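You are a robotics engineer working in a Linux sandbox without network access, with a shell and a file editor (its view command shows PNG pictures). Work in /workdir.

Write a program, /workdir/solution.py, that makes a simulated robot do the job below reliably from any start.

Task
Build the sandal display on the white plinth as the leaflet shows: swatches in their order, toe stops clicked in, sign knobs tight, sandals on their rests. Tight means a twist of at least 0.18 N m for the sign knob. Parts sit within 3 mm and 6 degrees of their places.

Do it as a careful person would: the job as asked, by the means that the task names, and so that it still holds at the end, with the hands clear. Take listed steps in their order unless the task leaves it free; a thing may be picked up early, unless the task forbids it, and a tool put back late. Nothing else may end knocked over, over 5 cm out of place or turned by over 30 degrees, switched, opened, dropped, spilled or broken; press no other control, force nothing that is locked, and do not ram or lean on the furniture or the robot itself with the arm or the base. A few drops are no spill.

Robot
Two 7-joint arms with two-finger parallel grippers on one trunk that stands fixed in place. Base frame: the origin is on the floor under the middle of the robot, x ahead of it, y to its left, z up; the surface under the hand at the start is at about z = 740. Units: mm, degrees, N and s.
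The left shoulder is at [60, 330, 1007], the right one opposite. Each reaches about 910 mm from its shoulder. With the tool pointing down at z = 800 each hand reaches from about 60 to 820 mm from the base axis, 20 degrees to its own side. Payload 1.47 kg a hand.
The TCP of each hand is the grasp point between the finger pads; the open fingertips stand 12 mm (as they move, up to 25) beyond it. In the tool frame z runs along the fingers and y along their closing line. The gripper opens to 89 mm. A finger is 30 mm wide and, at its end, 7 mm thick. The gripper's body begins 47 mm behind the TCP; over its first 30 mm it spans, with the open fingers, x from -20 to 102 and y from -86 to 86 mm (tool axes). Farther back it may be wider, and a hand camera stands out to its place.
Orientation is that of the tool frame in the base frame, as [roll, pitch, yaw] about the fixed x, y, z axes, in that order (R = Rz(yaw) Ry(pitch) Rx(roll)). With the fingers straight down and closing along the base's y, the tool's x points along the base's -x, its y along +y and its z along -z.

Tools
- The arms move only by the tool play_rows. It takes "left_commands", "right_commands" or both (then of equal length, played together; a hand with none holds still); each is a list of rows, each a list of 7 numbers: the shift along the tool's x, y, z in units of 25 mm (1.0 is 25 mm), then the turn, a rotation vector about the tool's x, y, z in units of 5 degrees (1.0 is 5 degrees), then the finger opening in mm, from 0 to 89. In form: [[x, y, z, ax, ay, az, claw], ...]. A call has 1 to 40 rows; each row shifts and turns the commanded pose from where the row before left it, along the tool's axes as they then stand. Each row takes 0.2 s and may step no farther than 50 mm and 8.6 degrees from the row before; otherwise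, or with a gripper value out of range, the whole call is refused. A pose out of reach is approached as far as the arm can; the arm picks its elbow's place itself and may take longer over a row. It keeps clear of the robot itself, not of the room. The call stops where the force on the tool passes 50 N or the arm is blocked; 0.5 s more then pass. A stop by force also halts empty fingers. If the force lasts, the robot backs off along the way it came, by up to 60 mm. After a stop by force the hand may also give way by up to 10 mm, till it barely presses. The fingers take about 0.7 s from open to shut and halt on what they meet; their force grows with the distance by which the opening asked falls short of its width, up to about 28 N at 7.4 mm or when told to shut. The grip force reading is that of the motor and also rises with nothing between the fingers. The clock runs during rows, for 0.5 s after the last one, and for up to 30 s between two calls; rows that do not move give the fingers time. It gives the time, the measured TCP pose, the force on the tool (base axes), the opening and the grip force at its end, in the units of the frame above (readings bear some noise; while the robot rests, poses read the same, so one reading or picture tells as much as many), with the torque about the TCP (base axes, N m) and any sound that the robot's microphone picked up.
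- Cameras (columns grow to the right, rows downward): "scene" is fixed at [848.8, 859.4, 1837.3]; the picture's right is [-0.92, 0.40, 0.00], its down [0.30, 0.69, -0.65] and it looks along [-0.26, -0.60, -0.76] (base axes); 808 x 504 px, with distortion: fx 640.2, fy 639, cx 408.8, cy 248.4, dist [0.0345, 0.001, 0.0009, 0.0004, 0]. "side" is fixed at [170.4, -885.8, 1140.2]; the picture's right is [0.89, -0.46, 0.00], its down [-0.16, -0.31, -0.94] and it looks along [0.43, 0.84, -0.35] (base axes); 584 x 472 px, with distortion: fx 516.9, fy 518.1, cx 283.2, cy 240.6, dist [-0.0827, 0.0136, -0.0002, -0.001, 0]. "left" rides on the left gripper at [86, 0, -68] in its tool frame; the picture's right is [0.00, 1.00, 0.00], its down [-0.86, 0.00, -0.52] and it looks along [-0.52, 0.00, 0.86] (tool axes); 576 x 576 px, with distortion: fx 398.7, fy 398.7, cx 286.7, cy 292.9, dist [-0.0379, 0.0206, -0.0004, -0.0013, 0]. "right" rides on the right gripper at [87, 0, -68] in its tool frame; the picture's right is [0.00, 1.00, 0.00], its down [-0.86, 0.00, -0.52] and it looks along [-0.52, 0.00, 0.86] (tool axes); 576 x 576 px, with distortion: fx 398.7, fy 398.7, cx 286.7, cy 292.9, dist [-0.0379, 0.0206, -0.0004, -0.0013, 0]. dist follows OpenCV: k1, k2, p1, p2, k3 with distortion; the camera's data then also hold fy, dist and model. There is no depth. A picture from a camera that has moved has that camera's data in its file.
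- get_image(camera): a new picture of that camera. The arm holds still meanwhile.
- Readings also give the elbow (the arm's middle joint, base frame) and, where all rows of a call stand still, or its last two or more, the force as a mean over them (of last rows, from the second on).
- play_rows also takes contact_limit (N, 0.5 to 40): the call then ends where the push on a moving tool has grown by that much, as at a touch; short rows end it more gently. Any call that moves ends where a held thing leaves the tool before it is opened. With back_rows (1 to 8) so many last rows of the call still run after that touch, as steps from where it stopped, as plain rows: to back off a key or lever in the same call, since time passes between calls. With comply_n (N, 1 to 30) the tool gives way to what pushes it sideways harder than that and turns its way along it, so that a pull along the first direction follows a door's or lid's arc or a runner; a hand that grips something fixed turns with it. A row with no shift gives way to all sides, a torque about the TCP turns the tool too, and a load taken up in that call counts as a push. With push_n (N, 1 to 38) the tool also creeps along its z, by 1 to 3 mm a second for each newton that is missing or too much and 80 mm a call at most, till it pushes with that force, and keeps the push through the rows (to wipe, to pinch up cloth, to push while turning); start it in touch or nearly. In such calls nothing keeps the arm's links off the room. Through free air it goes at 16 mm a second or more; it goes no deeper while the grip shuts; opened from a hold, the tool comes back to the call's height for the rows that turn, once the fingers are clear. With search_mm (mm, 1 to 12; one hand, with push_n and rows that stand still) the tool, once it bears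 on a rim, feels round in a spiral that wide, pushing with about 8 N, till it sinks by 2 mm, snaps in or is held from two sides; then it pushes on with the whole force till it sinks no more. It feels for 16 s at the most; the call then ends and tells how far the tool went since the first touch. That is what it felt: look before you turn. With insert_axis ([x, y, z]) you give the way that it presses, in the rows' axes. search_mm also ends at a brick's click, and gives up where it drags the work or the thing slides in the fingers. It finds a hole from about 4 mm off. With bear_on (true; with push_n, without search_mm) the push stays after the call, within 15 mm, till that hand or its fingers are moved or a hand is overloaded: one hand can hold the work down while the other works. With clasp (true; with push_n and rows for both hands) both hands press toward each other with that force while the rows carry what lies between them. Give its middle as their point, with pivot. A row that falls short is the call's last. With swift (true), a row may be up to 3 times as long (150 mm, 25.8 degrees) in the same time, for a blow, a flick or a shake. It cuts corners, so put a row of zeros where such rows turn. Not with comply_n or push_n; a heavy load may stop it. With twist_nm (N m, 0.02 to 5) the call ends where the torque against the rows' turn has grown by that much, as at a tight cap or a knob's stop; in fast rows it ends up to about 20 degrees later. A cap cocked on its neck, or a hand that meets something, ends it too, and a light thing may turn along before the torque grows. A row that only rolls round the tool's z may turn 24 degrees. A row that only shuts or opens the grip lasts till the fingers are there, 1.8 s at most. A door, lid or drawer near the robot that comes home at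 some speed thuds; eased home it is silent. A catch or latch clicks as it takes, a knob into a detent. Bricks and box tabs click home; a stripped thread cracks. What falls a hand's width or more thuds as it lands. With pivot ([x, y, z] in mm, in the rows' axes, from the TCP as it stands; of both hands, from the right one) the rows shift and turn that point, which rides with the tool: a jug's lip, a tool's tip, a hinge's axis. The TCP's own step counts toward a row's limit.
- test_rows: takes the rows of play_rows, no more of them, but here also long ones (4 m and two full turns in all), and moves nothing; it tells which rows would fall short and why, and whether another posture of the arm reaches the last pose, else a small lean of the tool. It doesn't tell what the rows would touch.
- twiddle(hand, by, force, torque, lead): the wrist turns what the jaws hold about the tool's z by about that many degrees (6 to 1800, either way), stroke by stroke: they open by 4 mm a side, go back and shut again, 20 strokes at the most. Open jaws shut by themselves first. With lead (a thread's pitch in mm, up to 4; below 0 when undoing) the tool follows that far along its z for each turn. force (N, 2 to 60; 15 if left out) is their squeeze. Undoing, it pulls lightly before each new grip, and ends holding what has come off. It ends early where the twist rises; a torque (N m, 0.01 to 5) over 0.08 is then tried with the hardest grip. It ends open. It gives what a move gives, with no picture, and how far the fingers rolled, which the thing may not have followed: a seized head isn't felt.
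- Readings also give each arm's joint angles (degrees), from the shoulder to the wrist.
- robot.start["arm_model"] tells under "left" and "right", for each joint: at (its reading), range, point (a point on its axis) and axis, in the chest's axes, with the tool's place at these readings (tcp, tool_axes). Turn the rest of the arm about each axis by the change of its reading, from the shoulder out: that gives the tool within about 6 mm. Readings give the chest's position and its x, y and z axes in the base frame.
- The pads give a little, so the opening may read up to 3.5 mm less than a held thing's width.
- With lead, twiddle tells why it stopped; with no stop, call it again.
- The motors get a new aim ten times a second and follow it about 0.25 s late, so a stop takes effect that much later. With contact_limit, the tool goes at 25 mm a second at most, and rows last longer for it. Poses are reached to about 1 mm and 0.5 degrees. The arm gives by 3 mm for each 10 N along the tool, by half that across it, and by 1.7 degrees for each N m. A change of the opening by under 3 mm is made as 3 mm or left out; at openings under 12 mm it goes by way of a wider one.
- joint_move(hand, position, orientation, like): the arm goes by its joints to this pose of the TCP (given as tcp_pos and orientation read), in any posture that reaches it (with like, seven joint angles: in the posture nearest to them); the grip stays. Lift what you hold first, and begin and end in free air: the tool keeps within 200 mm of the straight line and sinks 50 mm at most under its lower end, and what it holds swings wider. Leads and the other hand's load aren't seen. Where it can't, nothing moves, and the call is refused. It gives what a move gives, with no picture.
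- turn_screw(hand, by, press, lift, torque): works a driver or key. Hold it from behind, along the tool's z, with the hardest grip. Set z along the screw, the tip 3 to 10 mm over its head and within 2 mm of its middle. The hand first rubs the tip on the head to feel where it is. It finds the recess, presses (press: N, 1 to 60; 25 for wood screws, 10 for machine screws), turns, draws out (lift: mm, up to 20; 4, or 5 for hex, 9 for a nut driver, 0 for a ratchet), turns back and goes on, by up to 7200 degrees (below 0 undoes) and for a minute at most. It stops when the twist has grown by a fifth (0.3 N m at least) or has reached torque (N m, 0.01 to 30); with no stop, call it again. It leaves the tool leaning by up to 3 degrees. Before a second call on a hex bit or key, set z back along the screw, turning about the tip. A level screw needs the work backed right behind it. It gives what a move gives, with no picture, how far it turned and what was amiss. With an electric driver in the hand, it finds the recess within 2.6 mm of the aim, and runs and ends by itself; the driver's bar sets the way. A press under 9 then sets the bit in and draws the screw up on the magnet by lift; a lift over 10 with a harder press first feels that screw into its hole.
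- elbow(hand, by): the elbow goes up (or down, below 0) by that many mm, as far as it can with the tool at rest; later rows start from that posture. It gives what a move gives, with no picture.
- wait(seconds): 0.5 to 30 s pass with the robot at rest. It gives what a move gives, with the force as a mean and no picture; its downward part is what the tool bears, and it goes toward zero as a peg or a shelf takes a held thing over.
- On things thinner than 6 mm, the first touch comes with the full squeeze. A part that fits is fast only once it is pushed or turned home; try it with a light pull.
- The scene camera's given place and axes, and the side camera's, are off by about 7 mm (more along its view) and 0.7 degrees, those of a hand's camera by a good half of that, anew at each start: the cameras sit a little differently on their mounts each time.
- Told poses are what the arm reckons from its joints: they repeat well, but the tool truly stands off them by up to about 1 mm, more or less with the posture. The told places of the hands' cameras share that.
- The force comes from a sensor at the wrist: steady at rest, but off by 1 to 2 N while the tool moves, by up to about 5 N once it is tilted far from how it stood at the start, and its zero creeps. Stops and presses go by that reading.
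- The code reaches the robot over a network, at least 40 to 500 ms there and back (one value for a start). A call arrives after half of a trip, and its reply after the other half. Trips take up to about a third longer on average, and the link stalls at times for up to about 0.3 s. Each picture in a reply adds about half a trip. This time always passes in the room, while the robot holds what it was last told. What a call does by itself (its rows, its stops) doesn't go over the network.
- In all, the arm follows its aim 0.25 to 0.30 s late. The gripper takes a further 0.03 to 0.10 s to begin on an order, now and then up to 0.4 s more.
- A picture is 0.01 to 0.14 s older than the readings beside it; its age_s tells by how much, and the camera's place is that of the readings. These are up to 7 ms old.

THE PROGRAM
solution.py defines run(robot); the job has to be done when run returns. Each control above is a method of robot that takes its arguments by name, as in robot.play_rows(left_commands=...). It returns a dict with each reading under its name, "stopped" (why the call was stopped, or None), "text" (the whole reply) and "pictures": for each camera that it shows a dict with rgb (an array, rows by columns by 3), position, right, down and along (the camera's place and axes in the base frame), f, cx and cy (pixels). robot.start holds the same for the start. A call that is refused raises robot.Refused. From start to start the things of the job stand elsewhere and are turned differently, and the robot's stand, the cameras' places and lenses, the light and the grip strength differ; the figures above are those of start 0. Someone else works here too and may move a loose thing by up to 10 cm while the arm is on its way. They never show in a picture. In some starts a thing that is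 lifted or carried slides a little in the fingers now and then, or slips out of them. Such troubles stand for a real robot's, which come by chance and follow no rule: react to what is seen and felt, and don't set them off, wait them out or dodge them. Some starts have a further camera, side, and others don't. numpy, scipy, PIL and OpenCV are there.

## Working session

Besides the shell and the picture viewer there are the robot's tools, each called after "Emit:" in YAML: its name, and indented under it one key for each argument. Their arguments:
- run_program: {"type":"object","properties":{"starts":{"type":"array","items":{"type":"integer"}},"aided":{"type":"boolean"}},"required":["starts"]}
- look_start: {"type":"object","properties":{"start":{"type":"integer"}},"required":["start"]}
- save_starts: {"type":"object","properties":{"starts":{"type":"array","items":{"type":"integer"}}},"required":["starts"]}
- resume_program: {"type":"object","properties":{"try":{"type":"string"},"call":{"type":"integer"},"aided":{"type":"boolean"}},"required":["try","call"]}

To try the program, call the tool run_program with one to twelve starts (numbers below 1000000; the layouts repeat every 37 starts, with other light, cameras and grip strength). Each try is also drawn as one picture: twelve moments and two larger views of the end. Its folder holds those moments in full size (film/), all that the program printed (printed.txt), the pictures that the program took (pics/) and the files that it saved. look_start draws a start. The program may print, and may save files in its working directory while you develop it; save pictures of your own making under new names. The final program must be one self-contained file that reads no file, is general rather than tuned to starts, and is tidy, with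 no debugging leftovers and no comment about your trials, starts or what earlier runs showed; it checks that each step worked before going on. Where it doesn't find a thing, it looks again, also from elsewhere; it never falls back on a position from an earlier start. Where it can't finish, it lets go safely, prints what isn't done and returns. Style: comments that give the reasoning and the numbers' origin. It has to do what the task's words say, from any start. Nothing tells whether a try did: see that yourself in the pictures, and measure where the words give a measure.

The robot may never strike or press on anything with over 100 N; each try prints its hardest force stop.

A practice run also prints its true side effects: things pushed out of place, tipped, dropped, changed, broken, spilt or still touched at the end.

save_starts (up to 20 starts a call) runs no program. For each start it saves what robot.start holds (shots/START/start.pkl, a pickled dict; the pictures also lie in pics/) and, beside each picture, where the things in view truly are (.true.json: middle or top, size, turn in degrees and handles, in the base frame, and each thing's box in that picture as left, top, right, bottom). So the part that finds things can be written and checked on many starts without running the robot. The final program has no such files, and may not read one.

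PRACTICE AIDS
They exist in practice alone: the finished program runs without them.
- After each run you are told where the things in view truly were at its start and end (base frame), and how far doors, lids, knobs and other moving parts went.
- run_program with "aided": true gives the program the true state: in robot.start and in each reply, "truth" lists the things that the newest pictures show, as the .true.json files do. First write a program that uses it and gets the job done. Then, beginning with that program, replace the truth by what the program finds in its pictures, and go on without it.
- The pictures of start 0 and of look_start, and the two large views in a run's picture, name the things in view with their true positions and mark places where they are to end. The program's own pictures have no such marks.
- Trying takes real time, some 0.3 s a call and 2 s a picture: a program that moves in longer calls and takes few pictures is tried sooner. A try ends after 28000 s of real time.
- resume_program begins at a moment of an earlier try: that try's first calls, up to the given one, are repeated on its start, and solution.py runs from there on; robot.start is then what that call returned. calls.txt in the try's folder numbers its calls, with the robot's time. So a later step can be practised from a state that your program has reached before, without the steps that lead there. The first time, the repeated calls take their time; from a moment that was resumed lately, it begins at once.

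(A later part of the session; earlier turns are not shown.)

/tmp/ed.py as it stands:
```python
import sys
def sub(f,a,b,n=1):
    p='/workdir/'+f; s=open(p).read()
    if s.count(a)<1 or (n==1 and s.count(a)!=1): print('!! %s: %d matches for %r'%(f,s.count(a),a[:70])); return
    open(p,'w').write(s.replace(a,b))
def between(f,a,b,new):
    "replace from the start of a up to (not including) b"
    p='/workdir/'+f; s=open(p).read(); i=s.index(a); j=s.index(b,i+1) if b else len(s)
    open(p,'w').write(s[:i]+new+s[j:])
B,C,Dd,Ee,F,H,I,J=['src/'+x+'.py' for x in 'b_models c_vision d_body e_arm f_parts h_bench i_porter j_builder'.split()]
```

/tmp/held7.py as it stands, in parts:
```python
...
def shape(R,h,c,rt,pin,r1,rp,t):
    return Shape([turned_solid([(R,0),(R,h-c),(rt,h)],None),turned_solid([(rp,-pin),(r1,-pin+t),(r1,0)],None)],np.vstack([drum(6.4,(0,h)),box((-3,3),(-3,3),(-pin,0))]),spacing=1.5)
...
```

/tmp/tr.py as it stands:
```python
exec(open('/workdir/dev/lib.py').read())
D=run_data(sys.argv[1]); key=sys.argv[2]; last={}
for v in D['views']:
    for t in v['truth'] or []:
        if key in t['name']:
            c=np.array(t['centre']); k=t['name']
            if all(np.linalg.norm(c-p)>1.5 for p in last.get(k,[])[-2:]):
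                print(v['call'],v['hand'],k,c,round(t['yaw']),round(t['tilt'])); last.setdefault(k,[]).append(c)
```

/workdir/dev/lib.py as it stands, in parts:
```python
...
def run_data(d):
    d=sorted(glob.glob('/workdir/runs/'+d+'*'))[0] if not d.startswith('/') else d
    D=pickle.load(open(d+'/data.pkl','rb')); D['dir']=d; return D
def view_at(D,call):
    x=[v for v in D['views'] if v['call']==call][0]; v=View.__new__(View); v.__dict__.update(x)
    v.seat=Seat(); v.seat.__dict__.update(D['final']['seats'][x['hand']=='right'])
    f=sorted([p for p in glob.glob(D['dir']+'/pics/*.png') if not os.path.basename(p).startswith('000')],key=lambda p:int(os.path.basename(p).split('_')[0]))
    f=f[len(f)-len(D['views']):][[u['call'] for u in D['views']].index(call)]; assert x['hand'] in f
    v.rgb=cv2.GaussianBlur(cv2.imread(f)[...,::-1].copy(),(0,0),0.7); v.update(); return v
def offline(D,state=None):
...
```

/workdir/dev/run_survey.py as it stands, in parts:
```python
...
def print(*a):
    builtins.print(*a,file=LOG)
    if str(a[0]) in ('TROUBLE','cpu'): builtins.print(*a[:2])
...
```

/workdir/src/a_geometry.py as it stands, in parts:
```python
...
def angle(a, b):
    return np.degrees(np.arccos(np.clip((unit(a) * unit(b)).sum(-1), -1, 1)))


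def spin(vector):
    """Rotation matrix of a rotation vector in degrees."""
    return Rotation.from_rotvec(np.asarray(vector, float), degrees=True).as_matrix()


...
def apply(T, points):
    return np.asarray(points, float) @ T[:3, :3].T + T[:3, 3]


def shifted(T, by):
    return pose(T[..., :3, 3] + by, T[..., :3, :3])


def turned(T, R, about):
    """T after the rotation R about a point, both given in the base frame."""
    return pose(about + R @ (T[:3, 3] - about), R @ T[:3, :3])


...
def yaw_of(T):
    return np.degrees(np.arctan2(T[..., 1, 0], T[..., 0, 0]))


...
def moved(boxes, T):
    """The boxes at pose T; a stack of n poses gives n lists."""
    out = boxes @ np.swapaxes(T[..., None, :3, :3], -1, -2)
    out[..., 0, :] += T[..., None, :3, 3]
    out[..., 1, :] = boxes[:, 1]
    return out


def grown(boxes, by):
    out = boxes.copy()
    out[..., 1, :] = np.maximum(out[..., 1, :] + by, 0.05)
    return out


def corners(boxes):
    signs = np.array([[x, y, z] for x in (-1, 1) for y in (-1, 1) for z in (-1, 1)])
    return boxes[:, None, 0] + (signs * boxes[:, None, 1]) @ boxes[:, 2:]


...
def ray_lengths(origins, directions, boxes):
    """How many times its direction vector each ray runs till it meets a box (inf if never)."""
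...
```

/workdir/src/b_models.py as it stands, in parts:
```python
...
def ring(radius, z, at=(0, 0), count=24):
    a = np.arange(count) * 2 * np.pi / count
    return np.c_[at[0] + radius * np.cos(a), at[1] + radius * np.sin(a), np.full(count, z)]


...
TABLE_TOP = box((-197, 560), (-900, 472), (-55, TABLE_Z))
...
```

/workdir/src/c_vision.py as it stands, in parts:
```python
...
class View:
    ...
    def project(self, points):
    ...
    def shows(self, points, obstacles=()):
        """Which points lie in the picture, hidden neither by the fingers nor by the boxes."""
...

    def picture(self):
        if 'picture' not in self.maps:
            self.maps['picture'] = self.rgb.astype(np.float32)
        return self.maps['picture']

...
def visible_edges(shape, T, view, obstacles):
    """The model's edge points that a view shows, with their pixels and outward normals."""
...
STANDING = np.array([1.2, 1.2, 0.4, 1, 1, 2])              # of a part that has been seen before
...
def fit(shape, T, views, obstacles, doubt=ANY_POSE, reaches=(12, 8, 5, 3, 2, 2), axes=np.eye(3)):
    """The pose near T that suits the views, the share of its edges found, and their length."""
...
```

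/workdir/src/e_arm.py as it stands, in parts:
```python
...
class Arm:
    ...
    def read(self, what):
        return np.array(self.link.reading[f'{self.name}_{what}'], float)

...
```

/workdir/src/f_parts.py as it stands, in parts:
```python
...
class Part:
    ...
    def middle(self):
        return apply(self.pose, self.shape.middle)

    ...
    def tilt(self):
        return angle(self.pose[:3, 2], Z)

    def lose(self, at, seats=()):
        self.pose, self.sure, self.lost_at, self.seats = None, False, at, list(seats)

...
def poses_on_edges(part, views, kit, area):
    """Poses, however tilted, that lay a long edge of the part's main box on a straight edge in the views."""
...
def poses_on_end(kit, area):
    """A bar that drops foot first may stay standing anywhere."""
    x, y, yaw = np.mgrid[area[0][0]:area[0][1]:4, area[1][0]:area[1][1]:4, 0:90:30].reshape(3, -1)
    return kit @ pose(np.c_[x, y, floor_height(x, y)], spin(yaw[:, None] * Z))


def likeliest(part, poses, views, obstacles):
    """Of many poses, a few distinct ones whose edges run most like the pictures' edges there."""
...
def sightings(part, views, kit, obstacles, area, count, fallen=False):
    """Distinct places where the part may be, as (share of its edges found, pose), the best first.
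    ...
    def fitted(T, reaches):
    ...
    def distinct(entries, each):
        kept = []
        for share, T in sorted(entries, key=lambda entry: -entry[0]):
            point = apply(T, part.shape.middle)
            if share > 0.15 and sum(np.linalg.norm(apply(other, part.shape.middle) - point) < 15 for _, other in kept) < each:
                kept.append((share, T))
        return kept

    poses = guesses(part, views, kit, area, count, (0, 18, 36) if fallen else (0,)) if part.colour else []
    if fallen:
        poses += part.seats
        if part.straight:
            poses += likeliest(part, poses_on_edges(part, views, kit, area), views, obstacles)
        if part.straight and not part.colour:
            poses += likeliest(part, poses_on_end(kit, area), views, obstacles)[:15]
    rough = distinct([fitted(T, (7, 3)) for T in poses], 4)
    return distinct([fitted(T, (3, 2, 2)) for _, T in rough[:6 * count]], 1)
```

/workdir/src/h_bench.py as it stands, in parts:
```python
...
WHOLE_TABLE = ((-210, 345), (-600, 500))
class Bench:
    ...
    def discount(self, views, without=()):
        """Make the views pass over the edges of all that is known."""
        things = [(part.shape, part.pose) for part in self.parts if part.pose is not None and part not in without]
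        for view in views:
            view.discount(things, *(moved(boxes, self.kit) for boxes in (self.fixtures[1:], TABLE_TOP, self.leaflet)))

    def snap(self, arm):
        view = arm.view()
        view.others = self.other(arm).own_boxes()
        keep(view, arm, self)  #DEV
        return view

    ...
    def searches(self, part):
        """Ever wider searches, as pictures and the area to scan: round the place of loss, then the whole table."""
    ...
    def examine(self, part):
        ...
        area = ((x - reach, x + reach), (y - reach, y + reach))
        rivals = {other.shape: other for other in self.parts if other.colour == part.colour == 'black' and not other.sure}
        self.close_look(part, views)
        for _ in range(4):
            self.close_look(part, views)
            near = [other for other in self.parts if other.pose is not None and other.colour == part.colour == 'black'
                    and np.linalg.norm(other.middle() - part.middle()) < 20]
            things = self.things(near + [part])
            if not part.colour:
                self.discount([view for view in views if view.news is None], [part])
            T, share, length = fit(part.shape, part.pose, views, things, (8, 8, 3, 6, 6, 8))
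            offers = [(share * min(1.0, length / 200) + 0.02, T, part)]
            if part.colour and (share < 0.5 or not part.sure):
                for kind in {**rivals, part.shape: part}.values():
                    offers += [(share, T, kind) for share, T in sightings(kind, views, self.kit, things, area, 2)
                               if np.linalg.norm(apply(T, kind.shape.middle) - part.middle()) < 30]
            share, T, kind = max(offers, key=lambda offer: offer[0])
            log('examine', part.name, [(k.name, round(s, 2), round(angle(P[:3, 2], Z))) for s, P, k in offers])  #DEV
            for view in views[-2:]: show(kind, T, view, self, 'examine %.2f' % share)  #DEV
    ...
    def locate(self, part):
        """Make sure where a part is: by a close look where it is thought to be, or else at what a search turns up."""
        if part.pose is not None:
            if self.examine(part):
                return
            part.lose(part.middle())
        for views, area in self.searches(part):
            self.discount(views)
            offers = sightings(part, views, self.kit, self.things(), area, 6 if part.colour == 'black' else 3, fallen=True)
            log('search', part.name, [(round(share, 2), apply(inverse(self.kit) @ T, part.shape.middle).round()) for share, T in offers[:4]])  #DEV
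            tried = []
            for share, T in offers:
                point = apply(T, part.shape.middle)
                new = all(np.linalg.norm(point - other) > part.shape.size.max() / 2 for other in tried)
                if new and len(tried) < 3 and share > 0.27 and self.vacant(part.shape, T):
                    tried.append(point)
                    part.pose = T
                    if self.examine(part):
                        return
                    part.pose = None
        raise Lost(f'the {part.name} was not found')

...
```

```bash
cd /workdir; cat /tmp/t4.py; echo ------; cat /tmp/t2.py; echo ------; cat dev/lib.py; echo -----; cat dev/remock.py; ls runs | tail -12; nproc; free -m
```

```text
exec(open('/workdir/dev/lib.py').read())
D=run_data('032_start284'); b=offline(D,1); p=np.array([369,-324,761.]); part=b.holder
print([v['call'] for v in D['views']])
for name,calls,fallen in (('survey',range(0,86),False),('search',range(277,296),True)):
    V=[view_at(D,v['call']) for v in D['views'] if v['call'] in calls]
    if fallen: b.discount(V)
    things=b.things([q for q in b.parts if q.colour=='black' and not fallen])
    G=guesses(part,V,b.kit,WHOLE_TABLE,8,(0,18,36) if fallen else (0,))
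    near=[(k,T) for k,T in enumerate(G) if np.linalg.norm(apply(T,part.shape.middle)-p)<25]
    print(name,len(V),len(G),len(near))
    for k,T in near[:12]:
        point=apply(T,part.shape.middle)
        nv=sorted((view for view in V if view.shows(point[None])[0]),key=lambda view: np.linalg.norm(view.eye - point))[:4]
        F,share,length=fit(part.shape,T,nv,things,ANY_POSE if fallen else (20,20,3,12,12,20),(7,7,3))
        low=apply(inverse(b.kit)@F,part.shape.vertices); over=(low[:,2]-floor_height(low[:,0],low[:,1])).min()
        print(k,(point-p).round(),round(yaw_of(T)),round(angle(T[:3,2],Z)),'->',(apply(F,part.shape.middle)-p).round(1),round(angle(F[:3,2],Z)),round(share,2),round(length),round(over,1),len(nv))
------
exec(open('/workdir/dev/remock.py').read())
f,b=remock('032_start285'); p=b.swatches['green']; p.sure=True
print(p.pose, b.leaflet[0,:2])
arm=b.right; ob=b.surroundings([p]); G=p.grips
T=((p.pose@p.alike())[:,None]@np.array([g.tool for g in G]))
t=T.reshape(-1,4,4); P=Posture(arm.shoulder,t); s=P.strain(); ok=np.isfinite(s)&(t[:,2,2]<0.1)
print(ok.sum(),P.stretch.min())
g,_=arm.room(t[ok],hand_boxes(26,34),ob)
hd,tl=heading_and_tilt(t[ok])
for k in np.argsort(-g)[:20]: print(g[k].round(1),P.stretch[ok][k].round(),hd[k].round(),tl[k].round(),t[ok][k][:3,3].round())
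------
"the program's modules, for offline tests"
import glob,json,pickle,sys,os
for f in sorted(glob.glob('/workdir/src/[a-y]_*.py')): exec(compile(open(f).read(),f,'exec'))
np.set_printoptions(suppress=True,precision=2,linewidth=200)
def save(name,rgb): cv2.imwrite('/workdir/v/'+name,np.ascontiguousarray(rgb[...,::-1]))
def sheet(ims,n):
    h=max(i.shape[0] for i in ims); w=max(i.shape[1] for i in ims)
    ims=[np.pad(i,((0,h-i.shape[0]),(0,w-i.shape[1]),(0,0))) for i in ims]
    while len(ims)%n: ims.append(np.zeros_like(ims[0]))
    return np.vstack([np.hstack(ims[i:i+n]) for i in range(0,len(ims),n)])
def label(im,t):
    im=np.ascontiguousarray(im); cv2.putText(im,str(t),(3,14),0,0.45,(255,0,255),1); return im
def old_view(png,opening=89,seat=None):
    c=json.load(open(png[:-4]+'.json')); c['rgb']=cv2.imread(png)[...,::-1].copy()
    cam=pose(c['position'],np.array([c['right'],c['down'],c['along']]).T)
    return View(c,cam@inverse(CAMERA),opening,seat or Seat())
def overlay(shape,T,view,obst=(),size=400,pad=12,gamma=0.7,dots=True,mask=False):
    "crop round the model with its visible edge points"
    m=Match(shape,T,view,grown(obst,-0.8) if len(obst) else obst,2)
    uv=view.project(apply(T,shape.vertices)); c=(uv.min(0)+uv.max(0))/2; r=min(np.ptp(uv,axis=0).max()/2+pad,300); s=size/(2*r)
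    M=np.array([[s,0,size/2-s*c[0]],[0,s,size/2-s*c[1]]])
    im=((view.rgb/255.)**gamma*255).astype(np.uint8)
    if mask: im=im//(2-view.open[...,None])
    im=cv2.warpAffine(im,M,(size,size),flags=cv2.INTER_CUBIC)
    if dots:
      for p,st,o in zip(m.pixels,m.strength,m.offset):
        q=(M[:,:2]@p+M[:,2]); good=st*np.exp(-.5*(o/1.2)**2)>0.35
        cv2.circle(im,(int(q[0]*8),int(q[1]*8)),9,(0,255,0) if good else (255,0,255),-1,cv2.LINE_AA,3)
    return im
def load_run(d):
    D=pickle.load(open(d+'/data.pkl','rb')); seats={}; V=[]
    for x in D['views']:
        v=View.__new__(View); v.__dict__.update(x)
        s=seats.setdefault(x['hand'],Seat()); s.__dict__.update(x['seat']); v.seat=s; v.update(); V.append(v)
    T={}
    for v in V:
        for t in v.truth or []: T.setdefault((t['name'],tuple(np.round(np.array(t['centre'])/8))),t)
    return D['kit'],V,list(T.values())
RUNS=sorted(glob.glob('/workdir/runs/021_*')+glob.glob('/workdir/runs/023_*'))
def crop(v,p,r,size=250,g=.55,text=''):
    p=np.asarray(p,float); c=v.project(p[None])[0]; rr=r*v.focal[0]/np.linalg.norm(p-v.eye); s=size/2/rr
    im=cv2.warpAffine(((v.rgb/255.)**g*255).astype(np.uint8),np.array([[s,0,size/2-s*c[0]],[0,s,size/2-s*c[1]]]),(size,size),flags=cv2.INTER_CUBIC)
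    return label(im,'%s d%.0f el%.0f'%(text,np.linalg.norm(p-v.eye),90-angle(v.eye-p,Z)))
def nearest(V,p,n=3): return sorted([v for v in V if v.shows(np.asarray(p,float)[None])[0]],key=lambda v:np.linalg.norm(v.eye-p))[:n]

def log(*a): pass
def trace(*a): pass
def keep(*a): pass
def show(*a): pass
def truth_error(*a): return ''
def run_data(d):
    d=sorted(glob.glob('/workdir/runs/'+d+'*'))[0] if not d.startswith('/') else d
    D=pickle.load(open(d+'/data.pkl','rb')); D['dir']=d; return D
def view_at(D,call):
    x=[v for v in D['views'] if v['call']==call][0]; v=View.__new__(View); v.__dict__.update(x)
    v.seat=Seat(); v.seat.__dict__.update(D['final']['seats'][x['hand']=='right'])
    f=sorted([p for p in glob.glob(D['dir']+'/pics/*.png') if not os.path.basename(p).startswith('000')],key=lambda p:int(os.path.basename(p).split('_')[0]))
    f=f[len(f)-len(D['views']):][[u['call'] for u in D['views']].index(call)]; assert x['hand'] in f
    v.rgb=cv2.GaussianBlur(cv2.imread(f)[...,::-1].copy(),(0,0),0.7); v.update(); return v
def offline(D,state=None):
    "a Builder in a saved state, with no robot behind it"
    class R: start=dict(D['start']); Refused=Exception
    b=Builder(R); s=D['final'] if state is None else D['states'][state]
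    b.kit,b.leaflet,b.unseen,b.order=s['kit'],s['leaflet'],s['unseen'],s['order']
    for a,x in zip(b.arms,s['seats']): a.seat.__dict__.update(x)
    for p in b.parts: p.__dict__.update(s['parts'][p.name])
    return b
-----
"the kinematic mock in a state saved by a run"
NOMAIN=1
exec(open('/workdir/dev/mock.py').read())
def remock(run,state=None):
    D=run_data(run); f=Fake(0); f.start=dict(D['start']); f.r=dict(f.start); b=Builder(f); f.setup(b)
    s=D['final'] if state is None else D['states'][state]
    b.kit,b.leaflet,b.unseen,b.order=s['kit'],s['leaflet'],s['unseen'],s['order']
    for p in b.parts: p.__dict__.update(s['parts'][p.name])
    for a in b.arms: b.park(a)
    return f,b
030_start255
030_start257
031_start254
032_start270
032_start272
032_start277
032_start281
032_start283
032_start284
032_start285
032_start293
032_start294
2
               total        used        free      shared  buff/cache   available
Mem:            3984         373        3466          13         382        3611
Swap:              0           0           0
```

```bash
cd /workdir; sed -n 1,30p src/a_geometry.py; grep -n "^def \|^class \|^[A-Z_, ]* = " src/a_geometry.py src/b_models.py src/d_body.py | cut -c1-170; grep -n "discount\|\.news" src/*.py dev/*.py | cut -c1-160
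```

```text
import contextlib
import functools
import itertools

import cv2
import numpy as np
from scipy.optimize import linear_sum_assignment
from scipy.spatial import ConvexHull
from scipy.spatial.transform import Rotation

# ----------------------------------------------------------------------------------------------
# Geometry. Poses are 4x4 matrices in mm; most helpers also take stacks of them.
# ----------------------------------------------------------------------------------------------

X, Y, Z = np.eye(3)


def unit(v):
    v = np.asarray(v, float)
    return v / np.maximum(np.linalg.norm(v, axis=-1, keepdims=True), 1e-9)


def wrap(degrees):
    return (degrees + 180.0) % 360.0 - 180.0


def angle(a, b):
    return np.degrees(np.arccos(np.clip((unit(a) * unit(b)).sum(-1), -1, 1)))


src/a_geometry.py:15:X, Y, Z = np.eye(3)
src/a_geometry.py:18:def unit(v):
src/a_geometry.py:23:def wrap(degrees):
src/a_geometry.py:27:def angle(a, b):
src/a_geometry.py:31:def spin(vector):
src/a_geometry.py:36:def spin_of(R):
src/a_geometry.py:40:def pose(p=(0, 0, 0), R=np.eye(3)):
src/a_geometry.py:42:    T = np.zeros(np.broadcast_shapes(p.shape[:-1], R.shape[:-2]) + (4, 4))
src/a_geometry.py:47:def inverse(T):
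src/a_geometry.py:51:def apply(T, points):
src/a_geometry.py:55:def shifted(T, by):
src/a_geometry.py:59:def turned(T, R, about):
src/a_geometry.py:64:def swing(a, b):
src/a_geometry.py:69:def yaw_of(T):
src/a_geometry.py:73:def box(x, y, z, frame=np.eye(4)):
src/a_geometry.py:80:def drum(radius, z):
src/a_geometry.py:87:def moved(boxes, T):
src/a_geometry.py:95:def grown(boxes, by):
src/a_geometry.py:101:def corners(boxes):
src/a_geometry.py:106:def box_gaps(a, b):
src/a_geometry.py:108:    R = a[:, 2:] @ np.swapaxes(b[:, 2:], 1, 2)
src/a_geometry.py:122:def clearance(movers, obstacles, cap=25.0):
src/a_geometry.py:139:def ray_lengths(origins, directions, boxes):
src/b_models.py:7:def ring(radius, z, at=(0, 0), count=24):
src/b_models.py:12:def oblong(x, y, z, at=(0, 0)):
src/b_models.py:17:def hull_planes(points):
src/b_models.py:21:class Solid:
src/b_models.py:38:class Band(Solid):
src/b_models.py:51:class Mark:
src/b_models.py:62:def turned_solid(profile, colour):
src/b_models.py:66:def block(x, y, z, colour=None, at=(0, 0)):
src/b_models.py:70:class Shape:
src/b_models.py:93:BOARD_Z, TABLE_Z = -16.0, -25.0
src/b_models.py:94:BOARD_X, BOARD_Y = (-169.0, 189.0), (-439.0, 439.0)
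src/b_models.py:95:WELLS = [(59.0 - 46 * k, 122.4) for k in range(5)]            # from far to near
src/b_models.py:96:RECESS = (-132.0, -114.3)
src/b_models.py:97:POST_Y, POLE_X, POLE_Y = 50.0, 138.5, 118.0
src/b_models.py:98:RACK_Y, PEG_Y = 410.0, 325.0
src/b_models.py:99:SEAT_DEPTH = 8.0                                              # of the wells and the recess
src/b_models.py:102:TABLE_TOP = box((-197, 560), (-900, 472), (-55, TABLE_Z))
src/b_models.py:105:def plinth_shape():
src/b_models.py:114:def fixture_boxes():
src/b_models.py:128:def floor_height(x, y):
src/b_models.py:134:def swatch_shape(colour):
src/b_models.py:140:def holder_shape():
src/b_models.py:145:def ticket_shape():
src/b_models.py:149:def post_shape(height):
src/b_models.py:155:def pole_shape():
src/b_models.py:161:REST_SLOPE, REST_KINK = 10.4, -115.0
src/b_models.py:164:def rest_top(x):
src/b_models.py:169:TOE_HOLE = np.array([-127.0, 0.0, rest_top(-127.0)])
src/b_models.py:173:def rest_shape():
src/b_models.py:190:STOP_HEIGHT = 24.4
src/b_models.py:194:def stop_shape():
src/b_models.py:203:def sign_shape():
src/b_models.py:210:def knob_shape():
src/b_models.py:217:INSOLE = np.array([(-113, -9), (-110, -17.5), (-102.5, -25.5), (-91.5, -31), (-77, -34.5), (-61, -36.5), (-44, -35.5),
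src/b_models.py:221:INSOLE_HEIGHT = ((-112, -60, 20, 112), (11, 8, 13.4, 16))
src/b_models.py:223:STRAPS = np.array([[(-74.4, -69.5, -37.1, 35.4, 34.2), (-42.9, -37.5, -37, 35.8, 40.4)],
src/b_models.py:227:def sandal_waist(side):
src/b_models.py:232:def sandal_shape(side):
src/b_models.py:252:PRINTED = dict(blue=(48, 58, 84), red=(120, 54, 46), green=(64, 79, 47), black=(40, 37, 33), yellow=(136, 105, 48))
src/b_models.py:255:def on_leaflet(across, up):
src/b_models.py:261:def leaflet_shape():
src/d_body.py:5:DOWN = np.diag([1.0, -1.0, -1.0])
src/d_body.py:6:CAMERA = pose((86.5, 0, -68), np.array([[0, 1, 0], [-0.855, 0, -0.518], [-0.518, 0, 0.855]]).T)
src/d_body.py:7:UPPER_ARM, FOREARM = 297.7, 351.2            # from the joint positions in robot.start['arm_model']
src/d_body.py:8:WRIST_BACK, WRIST_OFFSET = 247.0, 76.0
src/d_body.py:11:HAND_BOXES = np.vstack([box((-30, 30), (-53, 53), (-90, -45)), box((-41, 41), (-53, 53), (-150, -90)),
src/d_body.py:16:def fingertip(opening):
src/d_body.py:21:def finger_boxes(opening, other=None):
src/d_body.py:33:def hand_boxes(opening, other=None):
src/d_body.py:37:def backed(tool, mm):
src/d_body.py:42:def tool_axes(heading, lean=0.0, roll=0.0):
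src/d_body.py:48:def heading_and_tilt(R):
src/d_body.py:54:class Posture:
src/d_body.py:92:class Chain:
src/d_body.py:123:def forearm_boxes(elbows, wrists, hinges):
src/d_body.py:128:def limb_boxes(a, b, half, across=None):
src/c_vision.py:31:        self.maps, self.news = {}, None
src/c_vision.py:69:    def discount(self, things, boxes, table, leaflet):
src/c_vision.py:75:        self.news = 0.25 + 0.75 * cv2.resize(cv2.erode(on_table, np.ones((3, 3))), self.open.shape[::-1])
src/c_vision.py:81:            cv2.circle(self.news, (u, v), 3, 0.25, -1)
src/c_vision.py:186:        if view.news is not None:
src/c_vision.py:187:            score *= at(view.sample(view.news, line), 0)
src/f_parts.py:273:                    & (view.sample(view.news, np.linspace(ends[:, 0], ends[:, 1], 9)).mean(0) > 0.5)]
src/f_parts.py:330:        grain = cv2.GaussianBlur(grain, (0, 0), 2) * (view.news * view.open)[..., None]
src/f_parts.py:352:    A fallen part may lean on anything, or sit in a seat again; that search needs discounted views."""
src/h_bench.py:114:    def discount(self, views, without=()):
src/h_bench.py:118:            view.discount(things, *(moved(boxes, self.kit) for boxes in (self.fixtures[1:], TABLE_TOP, self.leaflet)))
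src/h_bench.py:318:                self.discount([view for view in views if view.news is None], [part])
src/h_bench.py:365:            self.discount(views)
```

```bash
cd /workdir; sed -n 95,268p src/b_models.py
```

```text
WELLS = [(59.0 - 46 * k, 122.4) for k in range(5)]            # from far to near
RECESS = (-132.0, -114.3)
POST_Y, POLE_X, POLE_Y = 50.0, 138.5, 118.0
RACK_Y, PEG_Y = 410.0, 325.0
SEAT_DEPTH = 8.0                                              # of the wells and the recess


TABLE_TOP = box((-197, 560), (-900, 472), (-55, TABLE_Z))


def plinth_shape():
    pieces = [block(155, 145, (BOARD_Z, 0), 'white'), Mark(oblong(12.4, 25.4, 0, RECESS))]
    pieces += [Mark(ring(13.4, 0, well)) for well in WELLS]
    for side in (1, -1):
        pieces += [Mark(oblong(8.3, 8.3, 22.5, (0, side * POST_Y))),
                   Mark(oblong(6.3, 6.3, 27, (POLE_X, side * POLE_Y)))]
    return Shape(pieces, box((-155, 155), (-145, 145), (-40, 0)), spacing=4)


def fixture_boxes():
    """Table, board, plinth with its sockets, and the racks and stands that the parts come in."""
    boxes = [box((-600, 900), (-1200, 1200), (-100, TABLE_Z)), box(BOARD_X, BOARD_Y, (-40, BOARD_Z)),
             box((-155, 155), (-145, 145), (-40, 0)),
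             box((143.5, 151), (240, 369), (-40, -2)), box((166, 173.5), (240, 369), (-40, -2)),
             box((-157, -133), (378, 436), (-40, -2))]
    for side in (1, -1):
        for x, y, half, top in ((0, POST_Y, 12, 22.5), (POLE_X, POLE_Y, 10, 27),
                                (-9.5, PEG_Y, 14, -4), (-9.5, PEG_Y, 4.5, 12)):
            boxes.append(box((x - half, x + half), (side * y - half, side * y + half), (-40, top)))
        boxes.append(box((-59, 99), (side * RACK_Y - 16, side * RACK_Y + 16), (-40, 6)))
    return np.vstack(boxes)


def floor_height(x, y):
    """Height of table, board or plinth at places in the kit's frame."""
    on_board = (x > BOARD_X[0]) & (x < BOARD_X[1]) & (y > BOARD_Y[0]) & (y < BOARD_Y[1])
    return np.select([(np.abs(x) < 155) & (np.abs(y) < 145), on_board], [0.0, BOARD_Z], TABLE_Z)


def swatch_shape(colour):
    """A drum with a chamfered foot and a domed top."""
    profile = [(11.5, 0), (12.85, 1.3), (12.85, 19.5), (11.7, 22.2), (8.85, 23.2), (3.2, 23.9)]
    return Shape([turned_solid(profile, colour)], drum(13, (0, 24)), spacing=1.5)


def holder_shape():
    return Shape([block(11.8, 24.8, (0, 26), 'black'), Mark(oblong(1.3, 22.5, 26))],
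                 box((-12, 12), (-25, 25), (0, 26)))


def ticket_shape():
    return Shape([block(1, 22, (0, 42), 'yellow')], box((-1, 1), (-22, 22), (0, 42)))


def post_shape(height):
    return Shape([block(8, 8, (0, height)), block(4.5, 4.5, (height, height + 18))],
                 np.vstack([box((-8, 8), (-8, 8), (0, height)), box((-4.5, 4.5), (-4.5, 4.5), (height, height + 18))]))


@functools.cache
def pole_shape():
    rod = Solid([ring(2.5, z, count=12) for z in (134, 205)])
    return Shape([block(6, 6, (0, 134)), rod],
                 np.vstack([box((-6, 6), (-6, 6), (0, 134)), box((-2.5, 2.5), (-2.5, 2.5), (134, 205))]), spacing=4)


REST_SLOPE, REST_KINK = 10.4, -115.0


def rest_top(x):
    """Height of a rest's top over the foot of its boss: a slope that ends in a level toe."""
    return 26.0 + np.maximum(x, REST_KINK) * np.tan(np.radians(REST_SLOPE))


TOE_HOLE = np.array([-127.0, 0.0, rest_top(-127.0)])


@functools.cache
def rest_shape():
    def on_top(outline, by=0.0):
        return np.c_[outline[:, :2], rest_top(outline[:, 0]) + by]

    corner = ring(22, 0, count=20)
    outline = np.vstack([corner[:6] + (78.2, 5, 0), (REST_KINK, 27, 0), corner[5:11] + (-118.4, 5, 0),
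                         corner[10:16] + (-118.4, -5, 0), (REST_KINK, -27, 0),
                         corner[[15, 16, 17, 18, 19, 0]] + (78.2, -5, 0)])
    plate = Solid([on_top(outline, -8.2), on_top(outline)], 'brown')
    plate.planes = hull_planes(plate.start[plate.start[:, 0] >= REST_KINK])
    pieces = [plate, block(15.5, 15.5, (0, 15), 'brown'),
              Mark(on_top(oblong(5, 5, 0))), Mark(on_top(ring(3.1, 0, TOE_HOLE, 12)))]
    boxes = [box((-118, 102), (-27, 27), (-8, 0), pose((0, 0, rest_top(0)), spin(Y * -REST_SLOPE))),
             box((-140, -112), (-27, 27), (TOE_HOLE[2] - 8, TOE_HOLE[2])), box((-15.5, 15.5), (-15.5, 15.5), (0, 20))]
    return Shape(pieces, np.vstack(boxes), spacing=4)


STOP_HEIGHT = 24.4


@functools.cache
def stop_shape():
    """The origin is at the shoulder, which comes to lie on the rest; the pin points down.

    Brass mirrors what is near it, so its edges are matched without regard to colour."""
    profiles = [(6.4, 0), (6.4, 20), (3.8, STOP_HEIGHT)], [(1.8, -7.8), (2.7, -6.2), (2.7, 0)]
    return Shape([turned_solid(profile, None) for profile in profiles],
                 np.vstack([drum(6.4, (0, STOP_HEIGHT)), box((-3, 3), (-3, 3), (-7.8, 0))]), spacing=1.5)


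def sign_shape():
    holes = [Mark(ring(3.5, 56, (0, side * POLE_Y), 12)) for side in (1, -1)]
    holes += [Mark(ring(3.5, 0, (0, side * POLE_Y), 12)[::-1]) for side in (1, -1)]
    return Shape([block(7, 132, (0, 56), 'teal')] + holes, box((-7, 7), (-132, 132), (0, 56)), spacing=5)


@functools.cache
def knob_shape():
    pieces = [turned_solid([(13.3, 6), (13.3, 19.4), (12.7, 20)], 'black'), turned_solid([(7.5, 0), (7.5, 6)], 'black'),
              Mark(ring(3.1, 20, count=12)), Mark(ring(3.1, 0, count=12)[::-1])]
    return Shape(pieces, np.vstack([drum(13.4, (6, 20)), drum(7.5, (0, 6))]), spacing=2)


# The left sandal's insole, counter-clockwise from the toe's tip, and its height along x.
INSOLE = np.array([(-113, -9), (-110, -17.5), (-102.5, -25.5), (-91.5, -31), (-77, -34.5), (-61, -36.5), (-44, -35.5),
                   (-31, -32.5), (-16, -27), (-1, -22), (17, -20.5), (34, -22), (54, -25), (90, -24.5), (101, -19),
                   (108.5, -11.5), (112, -0.5), (108.5, 12), (99.5, 18.5), (87, 23), (49, 27), (14, 30.5), (-1, 32),
                   (-21, 35), (-41, 36.5), (-61, 35), (-77, 31), (-92, 23.5), (-103, 14.5), (-111, 2)])
INSOLE_HEIGHT = ((-112, -60, 20, 112), (11, 8, 13.4, 16))
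# The edges of its two straps: x at the inner foot, x at the outer foot, y of both feet, height.
STRAPS = np.array([[(-74.4, -69.5, -37.1, 35.4, 34.2), (-42.9, -37.5, -37, 35.8, 40.4)],
                   [(-25.8, -23.6, -23.5, 33.3, 46.7), (10.5, 13, -23.7, 33.2, 51)]])


def sandal_waist(side):
    """Behind the straps the sole's edges run parallel, 51 mm apart and 5 degrees askew."""
    return pose((33, 1.8 * side, 0), spin(Z * -4.6 * side))


def sandal_shape(side):
    """The sandal of the left rest (side 1) or its mirror image for the right one (side -1)."""
    def mirrored(outline):
        return (outline * (1, side, 1))[::side]

    def arch(x_in, x_out, y_in, y_out, height):
        a = np.radians(np.linspace(0, 180, 15))
        across = (1 + np.sign(np.cos(a)) * np.abs(np.cos(a)) ** 0.83) / 2
        return mirrored(np.c_[x_in + (x_out - x_in) * across, y_in + (y_out - y_in) * across,
                              14 + (height - 14) * np.abs(np.sin(a)) ** 0.83])

    pieces = [Mark(mirrored(np.c_[INSOLE, np.interp(INSOLE[:, 0], *INSOLE_HEIGHT)]), 'tan')]
    pieces += [Band(arch(*front), arch(*back), 'white') for front, back in STRAPS]
    boxes = [box(x, np.multiply(y, side), z) for x, y, z in (
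        ((-115, -92), (-33, 25), (0, 11)), ((-92, -20), (-39, 39), (0, 11)), ((-20, 14), (-29, 36), (0, 14)),
        ((56, 115), (-27, 28), (0, 16)), ((-74, -37), (-37, 36), (11, 40)), ((-26, 13), (-24, 33), (11, 51)))]
    return Shape(pieces, np.vstack(boxes + [box((-23, 23), (-26, 26), (0, 15), sandal_waist(side))]), spacing=4)


# The swatches' colours as the leaflet prints them.
PRINTED = dict(blue=(48, 58, 84), red=(120, 54, 46), green=(64, 79, 47), black=(40, 37, 33), yellow=(136, 105, 48))


def on_leaflet(across, up):
    """Points of the leaflet's face, from shares of its 424 x 302 mm; it leans back by 29.5 degrees."""
    across, up = np.broadcast_arrays(across, up)
    return np.c_[302 * up * np.sin(np.radians(29.5)), 424 * (0.5 - across), 302 * up * np.cos(np.radians(29.5))]


def leaflet_shape():
    """Its edge, the dark plan "from above" and some of the frames round its steps."""
    pieces = [Mark(on_leaflet((left, right, right, left), (low, low, high, high))) for left, right, low, high in (
        (0.7095, 0.865, 0.0335, 0.2665), (0, 1, 0, 1), (0.023, 0.215, 0.027, 0.9), (0.407, 0.6, 0.321, 0.9),
        (0.6, 0.978, 0.027, 0.321), (0.023, 0.791, 0.611, 0.9))]
    for piece in pieces[1:]:
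        piece.hole = False
    return Shape(pieces, box((0, 150), (-212, 212), (0, 302), pose(R=spin(Y * 29.5))), spacing=8)
```

```bash
cd /workdir; cat > /tmp/e1.py <<'EOF'
exec(open('/tmp/ed.py').read())
sub('src/a_geometry.py','import contextlib\n','import contextlib\nimport copy\n')
between(C,'    def discount(self','    def picture(self)','''    def discounted(self, things, boxes, table, leaflet):
        """The same view, in which edges count little off the table, on the leaflet, and where known
        things (pairs of shape and pose) or the boxes account for them."""
        view, size = copy.copy(self), self.open.shape[::-1]
        rays = self.rays(np.stack(np.meshgrid(*(np.arange(2, pixels, 4) for pixels in size)), -1))
        to_table, to_leaflet, to_above = (ray_lengths(self.eye, rays, solid) for solid in (table, leaflet, grown(table, (15, 15, 50))))
        on_table = (np.isfinite(to_above) & (to_table <= to_leaflet)).reshape(len(self.open[2::4]), -1)
        view.news = 0.25 + 0.75 * cv2.resize(cv2.erode(on_table.astype(np.float32), np.ones((3, 3))), size)
        ends = corners(np.vstack([boxes, table]))[:, [(a, a | bit) for a in range(8) for bit in (1, 2, 4) if not a & bit]]
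        points = np.vstack([np.linspace(a, b, int(np.linalg.norm(b - a) / 2) + 2) for a, b in ends.reshape(-1, 2, 3)])
        pixels = [self.project(points[self.shows(points, grown(np.vstack([boxes, table]), -1.5))])]
        pixels += [visible_edges(shape, T, self, ())[2] for shape, T in things]
        for u, v in np.vstack(pixels).round().astype(int):
            cv2.circle(view.news, (u, v), 3, 0.25, -1)
        return view

''')
between(H,'    def discount(self','    def snap(self','''    def discounted(self, views, without=()):
        """The views, made to pass over the edges of all that is known."""
        things = [(part.shape, part.pose) for part in self.parts if part.pose is not None and part not in without]
        known = [moved(boxes, self.kit) for boxes in (self.fixtures[1:], TABLE_TOP, self.leaflet)]
        return [view.discounted(things, *known) for view in views]

''')
sub(H,'''            if not part.colour:
                self.discount([view for view in views if view.news is None], [part])
''','''            if not part.colour and part.tilt() > 10:           # or the edge of a rack might pass for it
                views = self.discounted(views, [part])
''')
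sub(H,'''            part.lose(part.middle())
        for views, area in self.searches(part):
            self.discount(views)
            offers = sightings(part, views, self.kit, self.things(), area, 6 if part.colour == 'black' else 3, fallen=True)
''','''            part.lose(part.middle(), [part.pose] * bool(part.tilt() < 10 and not part.stands))
        for views, area in self.searches(part):
            things, count = self.things(), 6 if part.colour == 'black' else 3
            offers = sightings(part, self.discounted(views), self.kit, things, area, count, fallen=True)
            offers += [fit(part.shape, seat, views, things, 2 * STANDING)[1::-1] for seat in part.seats]
            offers.sort(key=lambda offer: -offer[0])
''')
sub(F,'''    A fallen part may lean on anything, or sit in a seat again; that search needs discounted views."""''','''    A fallen part may lean on anything; that search needs discounted views."""''')
sub(F,'''    if fallen:
        poses += part.seats
        if part.straight:
            poses += likeliest(part, poses_on_edges(part, views, kit, area), views, obstacles)
        if part.straight and not part.colour:
            poses += likeliest(part, poses_on_end(kit, area), views, obstacles)[:15]
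''','''    if fallen and part.straight:
        poses += likeliest(part, poses_on_edges(part, views, kit, area), views, obstacles)
        if not part.colour:
            poses += likeliest(part, poses_on_end(kit, area), views, obstacles)[:15]
''')
EOF
python /tmp/e1.py; sed -n 95,151p src/a_geometry.py; sed -i 's/if fallen: b.discount(V)/if fallen: V=b.discounted(V)/' /tmp/t4.py; time python /tmp/t4.py; python /tmp/tr.py 032_start284 holder | tail -5
```

```text
def grown(boxes, by):
    out = boxes.copy()
    out[..., 1, :] = np.maximum(out[..., 1, :] + by, 0.05)
    return out


def corners(boxes):
    signs = np.array([[x, y, z] for x in (-1, 1) for y in (-1, 1) for z in (-1, 1)])
    return boxes[:, None, 0] + (signs * boxes[:, None, 1]) @ boxes[:, 2:]


def box_gaps(a, b):
    """Gap between paired boxes by their 15 separating axes; below 0 they overlap."""
    R = a[:, 2:] @ np.swapaxes(b[:, 2:], 1, 2)
    t = np.einsum('nij,nj->ni', a[:, 2:], b[:, 0] - a[:, 0])
    size, ha, hb = np.abs(R), a[:, 1], b[:, 1]
    faces_a = np.abs(t) - ha - np.einsum('nij,nj->ni', size, hb)
    faces_b = np.abs(np.einsum('nij,ni->nj', R, t)) - hb - np.einsum('nij,ni->nj', size, ha)
    i, j = [1, 2, 0], [2, 0, 1]
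    edges = (np.abs(t[:, j, None] * R[:, i] - t[:, i, None] * R[:, j])
             - ha[:, i, None] * size[:, j] - ha[:, j, None] * size[:, i]
             - hb[:, None, i] * size[:, :, j] - hb[:, None, j] * size[:, :, i])
    sine = np.sqrt(np.maximum(1 - R * R, 1e-9))
    edges = np.where(sine > 0.05, edges / sine, -np.inf)
    return np.maximum(np.maximum(faces_a.max(1), faces_b.max(1)), edges.max((1, 2)))


def clearance(movers, obstacles, cap=25.0):
    """For each of n lists of boxes, its least gap to the obstacles, counted up to cap."""
    out = np.full(len(movers), float(cap))
    if not len(movers) or not len(obstacles):
        return out
    flat = movers.reshape(-1, 5, 3)
    span, reach = (np.einsum('ni,nij->nj', b[:, 1], np.abs(b[:, 2:])) for b in (flat, obstacles))
    near = np.ones((len(flat), len(obstacles)), bool)
    for k in range(3):
        near &= np.abs(flat[:, None, 0, k] - obstacles[:, 0, k]) < span[:, None, k] + reach[:, k] + cap
    i, j = np.nonzero(near)
    for at in range(0, len(i), 50000):
        part = slice(at, at + 50000)
        np.minimum.at(out, i[part] // movers.shape[1], box_gaps(flat[i[part]], obstacles[j[part]]))
    return out


def ray_lengths(origins, directions, boxes):
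    """How many times its direction vector each ray runs till it meets a box (inf if never)."""
    if not len(boxes):
        return np.full(len(directions), np.inf)
    axes = boxes[:, 2:].reshape(-1, 3).T
    start = (np.atleast_2d(origins) @ axes).reshape(-1, len(boxes), 3)
    start = start - np.einsum('kij,kj->ki', boxes[:, 2:], boxes[:, 0])
    step = (directions @ axes).reshape(-1, len(boxes), 3)
    step = np.where(np.abs(step) < 1e-9, 1e-9, step)
    middle, half = -start / step, boxes[:, 1] / np.abs(step)
    enter, leave = (middle - half).max(2), (middle + half).min(2)
    return np.where((enter < leave) & (leave > 0), np.maximum(enter, 0), np.inf).min(1)
[5, 8, 11, 15, 18, 26, 29, 33, 36, 39, 42, 47, 50, 53, 57, 60, 69, 72, 75, 79, 82, 85, 88, 91, 94, 98, 102, 108, 118, 122, 126, 130, 136, 143, 146, 149, 152, 156, 163, 173, 179, 183, 187, 196, 205, 211, 222, 226, 233, 242, 246, 249, 252, 256, 259, 263, 266, 269, 273, 276, 281, 284, 287, 292, 295, 298, 301, 304, 308, 311, 314, 317, 320, 324, 327, 330, 333, 336, 340, 343, 348, 351, 354, 359, 362, 365, 368, 371, 375, 378]
survey 22 160 29
0 [-0.  2. -9.] -170 90 -> [-1.  -0.4 -6. ] 95 0.29 532 -3.6 3
1 [-0.  2. -9.] -170 90 -> [-0.9 -0.6 -5.3] 86 0.33 395 -2.6 3
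2 [-0.  2. -8.] 90 0 -> [-0.6  0.9 -6.9] 1 0.36 618 -8.1 3
3 [-12.  -1.   4.] 0 90 -> [-9.2 -3.1  2.2] 92 0.16 259 -2.7 2
4 [-12.  -1.   4.] 90 90 -> [-11.1  -2.9   3.9] 94 0.2 348 -0.4 2
5 [-12.  -1.   4.] -180 90 -> [-10.1  -2.4   3.1] 87 0.15 332 -1.1 2
6 [-12.  -1.   4.] -90 90 -> [-11.5  -2.3   4.9] 86 0.22 290 0.2 2
15 [-3.  2. -8.] 135 0 -> [-3.4  3.7 -7.6] 5 0.16 576 -6.5 3
16 [-3.  2. -9.] -170 90 -> [-4.4  4.1 -6.7] 90 0.17 434 -3.2 3
17 [-3.  2. -9.] -170 90 -> [-4.1  4.2 -6.5] 91 0.17 393 -3.1 3
18 [-9. -1.  4.] 45 90 -> [-9.  -0.2  0.8] 87 0.17 197 -11.9 2
19 [-9. -1.  4.] 135 90 -> [-7.   4.4  2.8] 94 0.16 317 -10.8 2
search 5 480 40
0 [-6. -4. -9.] -170 90 -> [-0.7 -0.8 -6.1] 96 0.25 464 -5.3 3
1 [-6. -4. -9.] -170 90 -> [-1.  -0.7 -6.4] 86 0.25 475 -5.2 3
2 [-6.  5. -9.] -170 90 -> [-2.9  4.8 -5.7] 106 0.21 473 -7.2 3
3 [-6.  5. -9.] -170 90 -> [-3.7  3.7 -7.8] 73 0.18 575 -10.9 3
4 [-6. -4. -8.] 90 0 -> [ 1.2 -0.6 -1.6] 14 0.38 676 0.6 3
5 [-6.  5. -8.] 135 0 -> [-3.7  5.3 -7. ] 15 0.25 644 -8.9 3
7 [-12.  -1.   4.] 0 90 -> [-10.5  -0.2   3.6] 79 0.18 397 -2.9 2
8 [-12.  -1.   4.] 90 90 -> [-7.5 -1.6  3.4] 91 0.22 421 -2.1 2
9 [-12.  -1.   4.] -180 90 -> [-10.    0.6   3.9] 100 0.2 319 -2.1 2
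10 [-12.  -1.   4.] -90 90 -> [-9.  -0.3  4. ] 85 0.25 304 -2.0 2
21 [ 3.  5. -9.] -170 90 -> [ -2.7   8.8 -15.4] 88 0.09 371 -18.1 3
22 [ 3.  5. -9.] -170 90 -> [ -5.1   9.9 -15.9] 91 0.12 303 -10.8 3
5 left ticket holder [ 369. -324.  761.] 9 19
real	0m9.638s
user	0m16.080s
sys	0m0.504s
```

```bash
cd /workdir; cat > /tmp/e2.py <<'EOF'
exec(open('/tmp/ed.py').read())
sub(F,'''    rough = distinct([fitted(T, (7, 3)) for T in poses], 4)
''','''    rough = distinct([fitted(T, (7, 3)) for T in poses], 4)
    # It may also stand tilted, with one side on the board's edge.
    tilted = [shifted(turned(T, spin(tilt), apply(T, part.shape.middle)), 4 * Z)
              for _, T in rough[:4 * count] for tilt in ring(18, 0, count=4)]
    rough = distinct(rough + [fitted(T, (7, 3)) for T in tilted], 4)
''')
EOF
python /tmp/e2.py; cat > /tmp/t5.py <<'EOF'
exec(open('/workdir/dev/lib.py').read())
import time
D=run_data('032_start284'); b=offline(D,1); p=np.array([369,-324,761.]); part=b.holder
for name,calls,fallen in (('survey',range(0,86),False),('search',range(277,296),True),('search2',range(296,312),True)):
    V=[view_at(D,v['call']) for v in D['views'] if v['call'] in calls]
    if fallen: V=b.discounted(V)
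    things=b.things([q for q in b.parts if q.colour=='black' and not fallen]); t=time.time()
    S=sightings(part,V,b.kit,things,WHOLE_TABLE,8,fallen)
    print(name,time.time()-t)
    for s,T in S[:4]: print(round(s,2),(apply(T,part.shape.middle)-p).round(1),round(angle(T[:3,2],Z)),round(yaw_of(T)))
EOF
python /tmp/t5.py
```

```text
survey 7.995505332946777
0.6 [-0.1  0.4  0. ] 21 99
0.23 [13.6  8.3 11.6] 79 -5
0.2 [ 405.5 -117.5    7.3] 65 128
0.2 [330.6  60.2  11.7] 96 -93
search 8.073232650756836
0.48 [ 0.5  0.2 -0.5] 21 98
0.21 [ 0.7  8.7 15.2] 71 -90
search2 8.668684244155884
0.23 [ 96.8 542.7  29.4] 92 174
0.17 [ 383.7 -162.4   -7.6] 69 92
```

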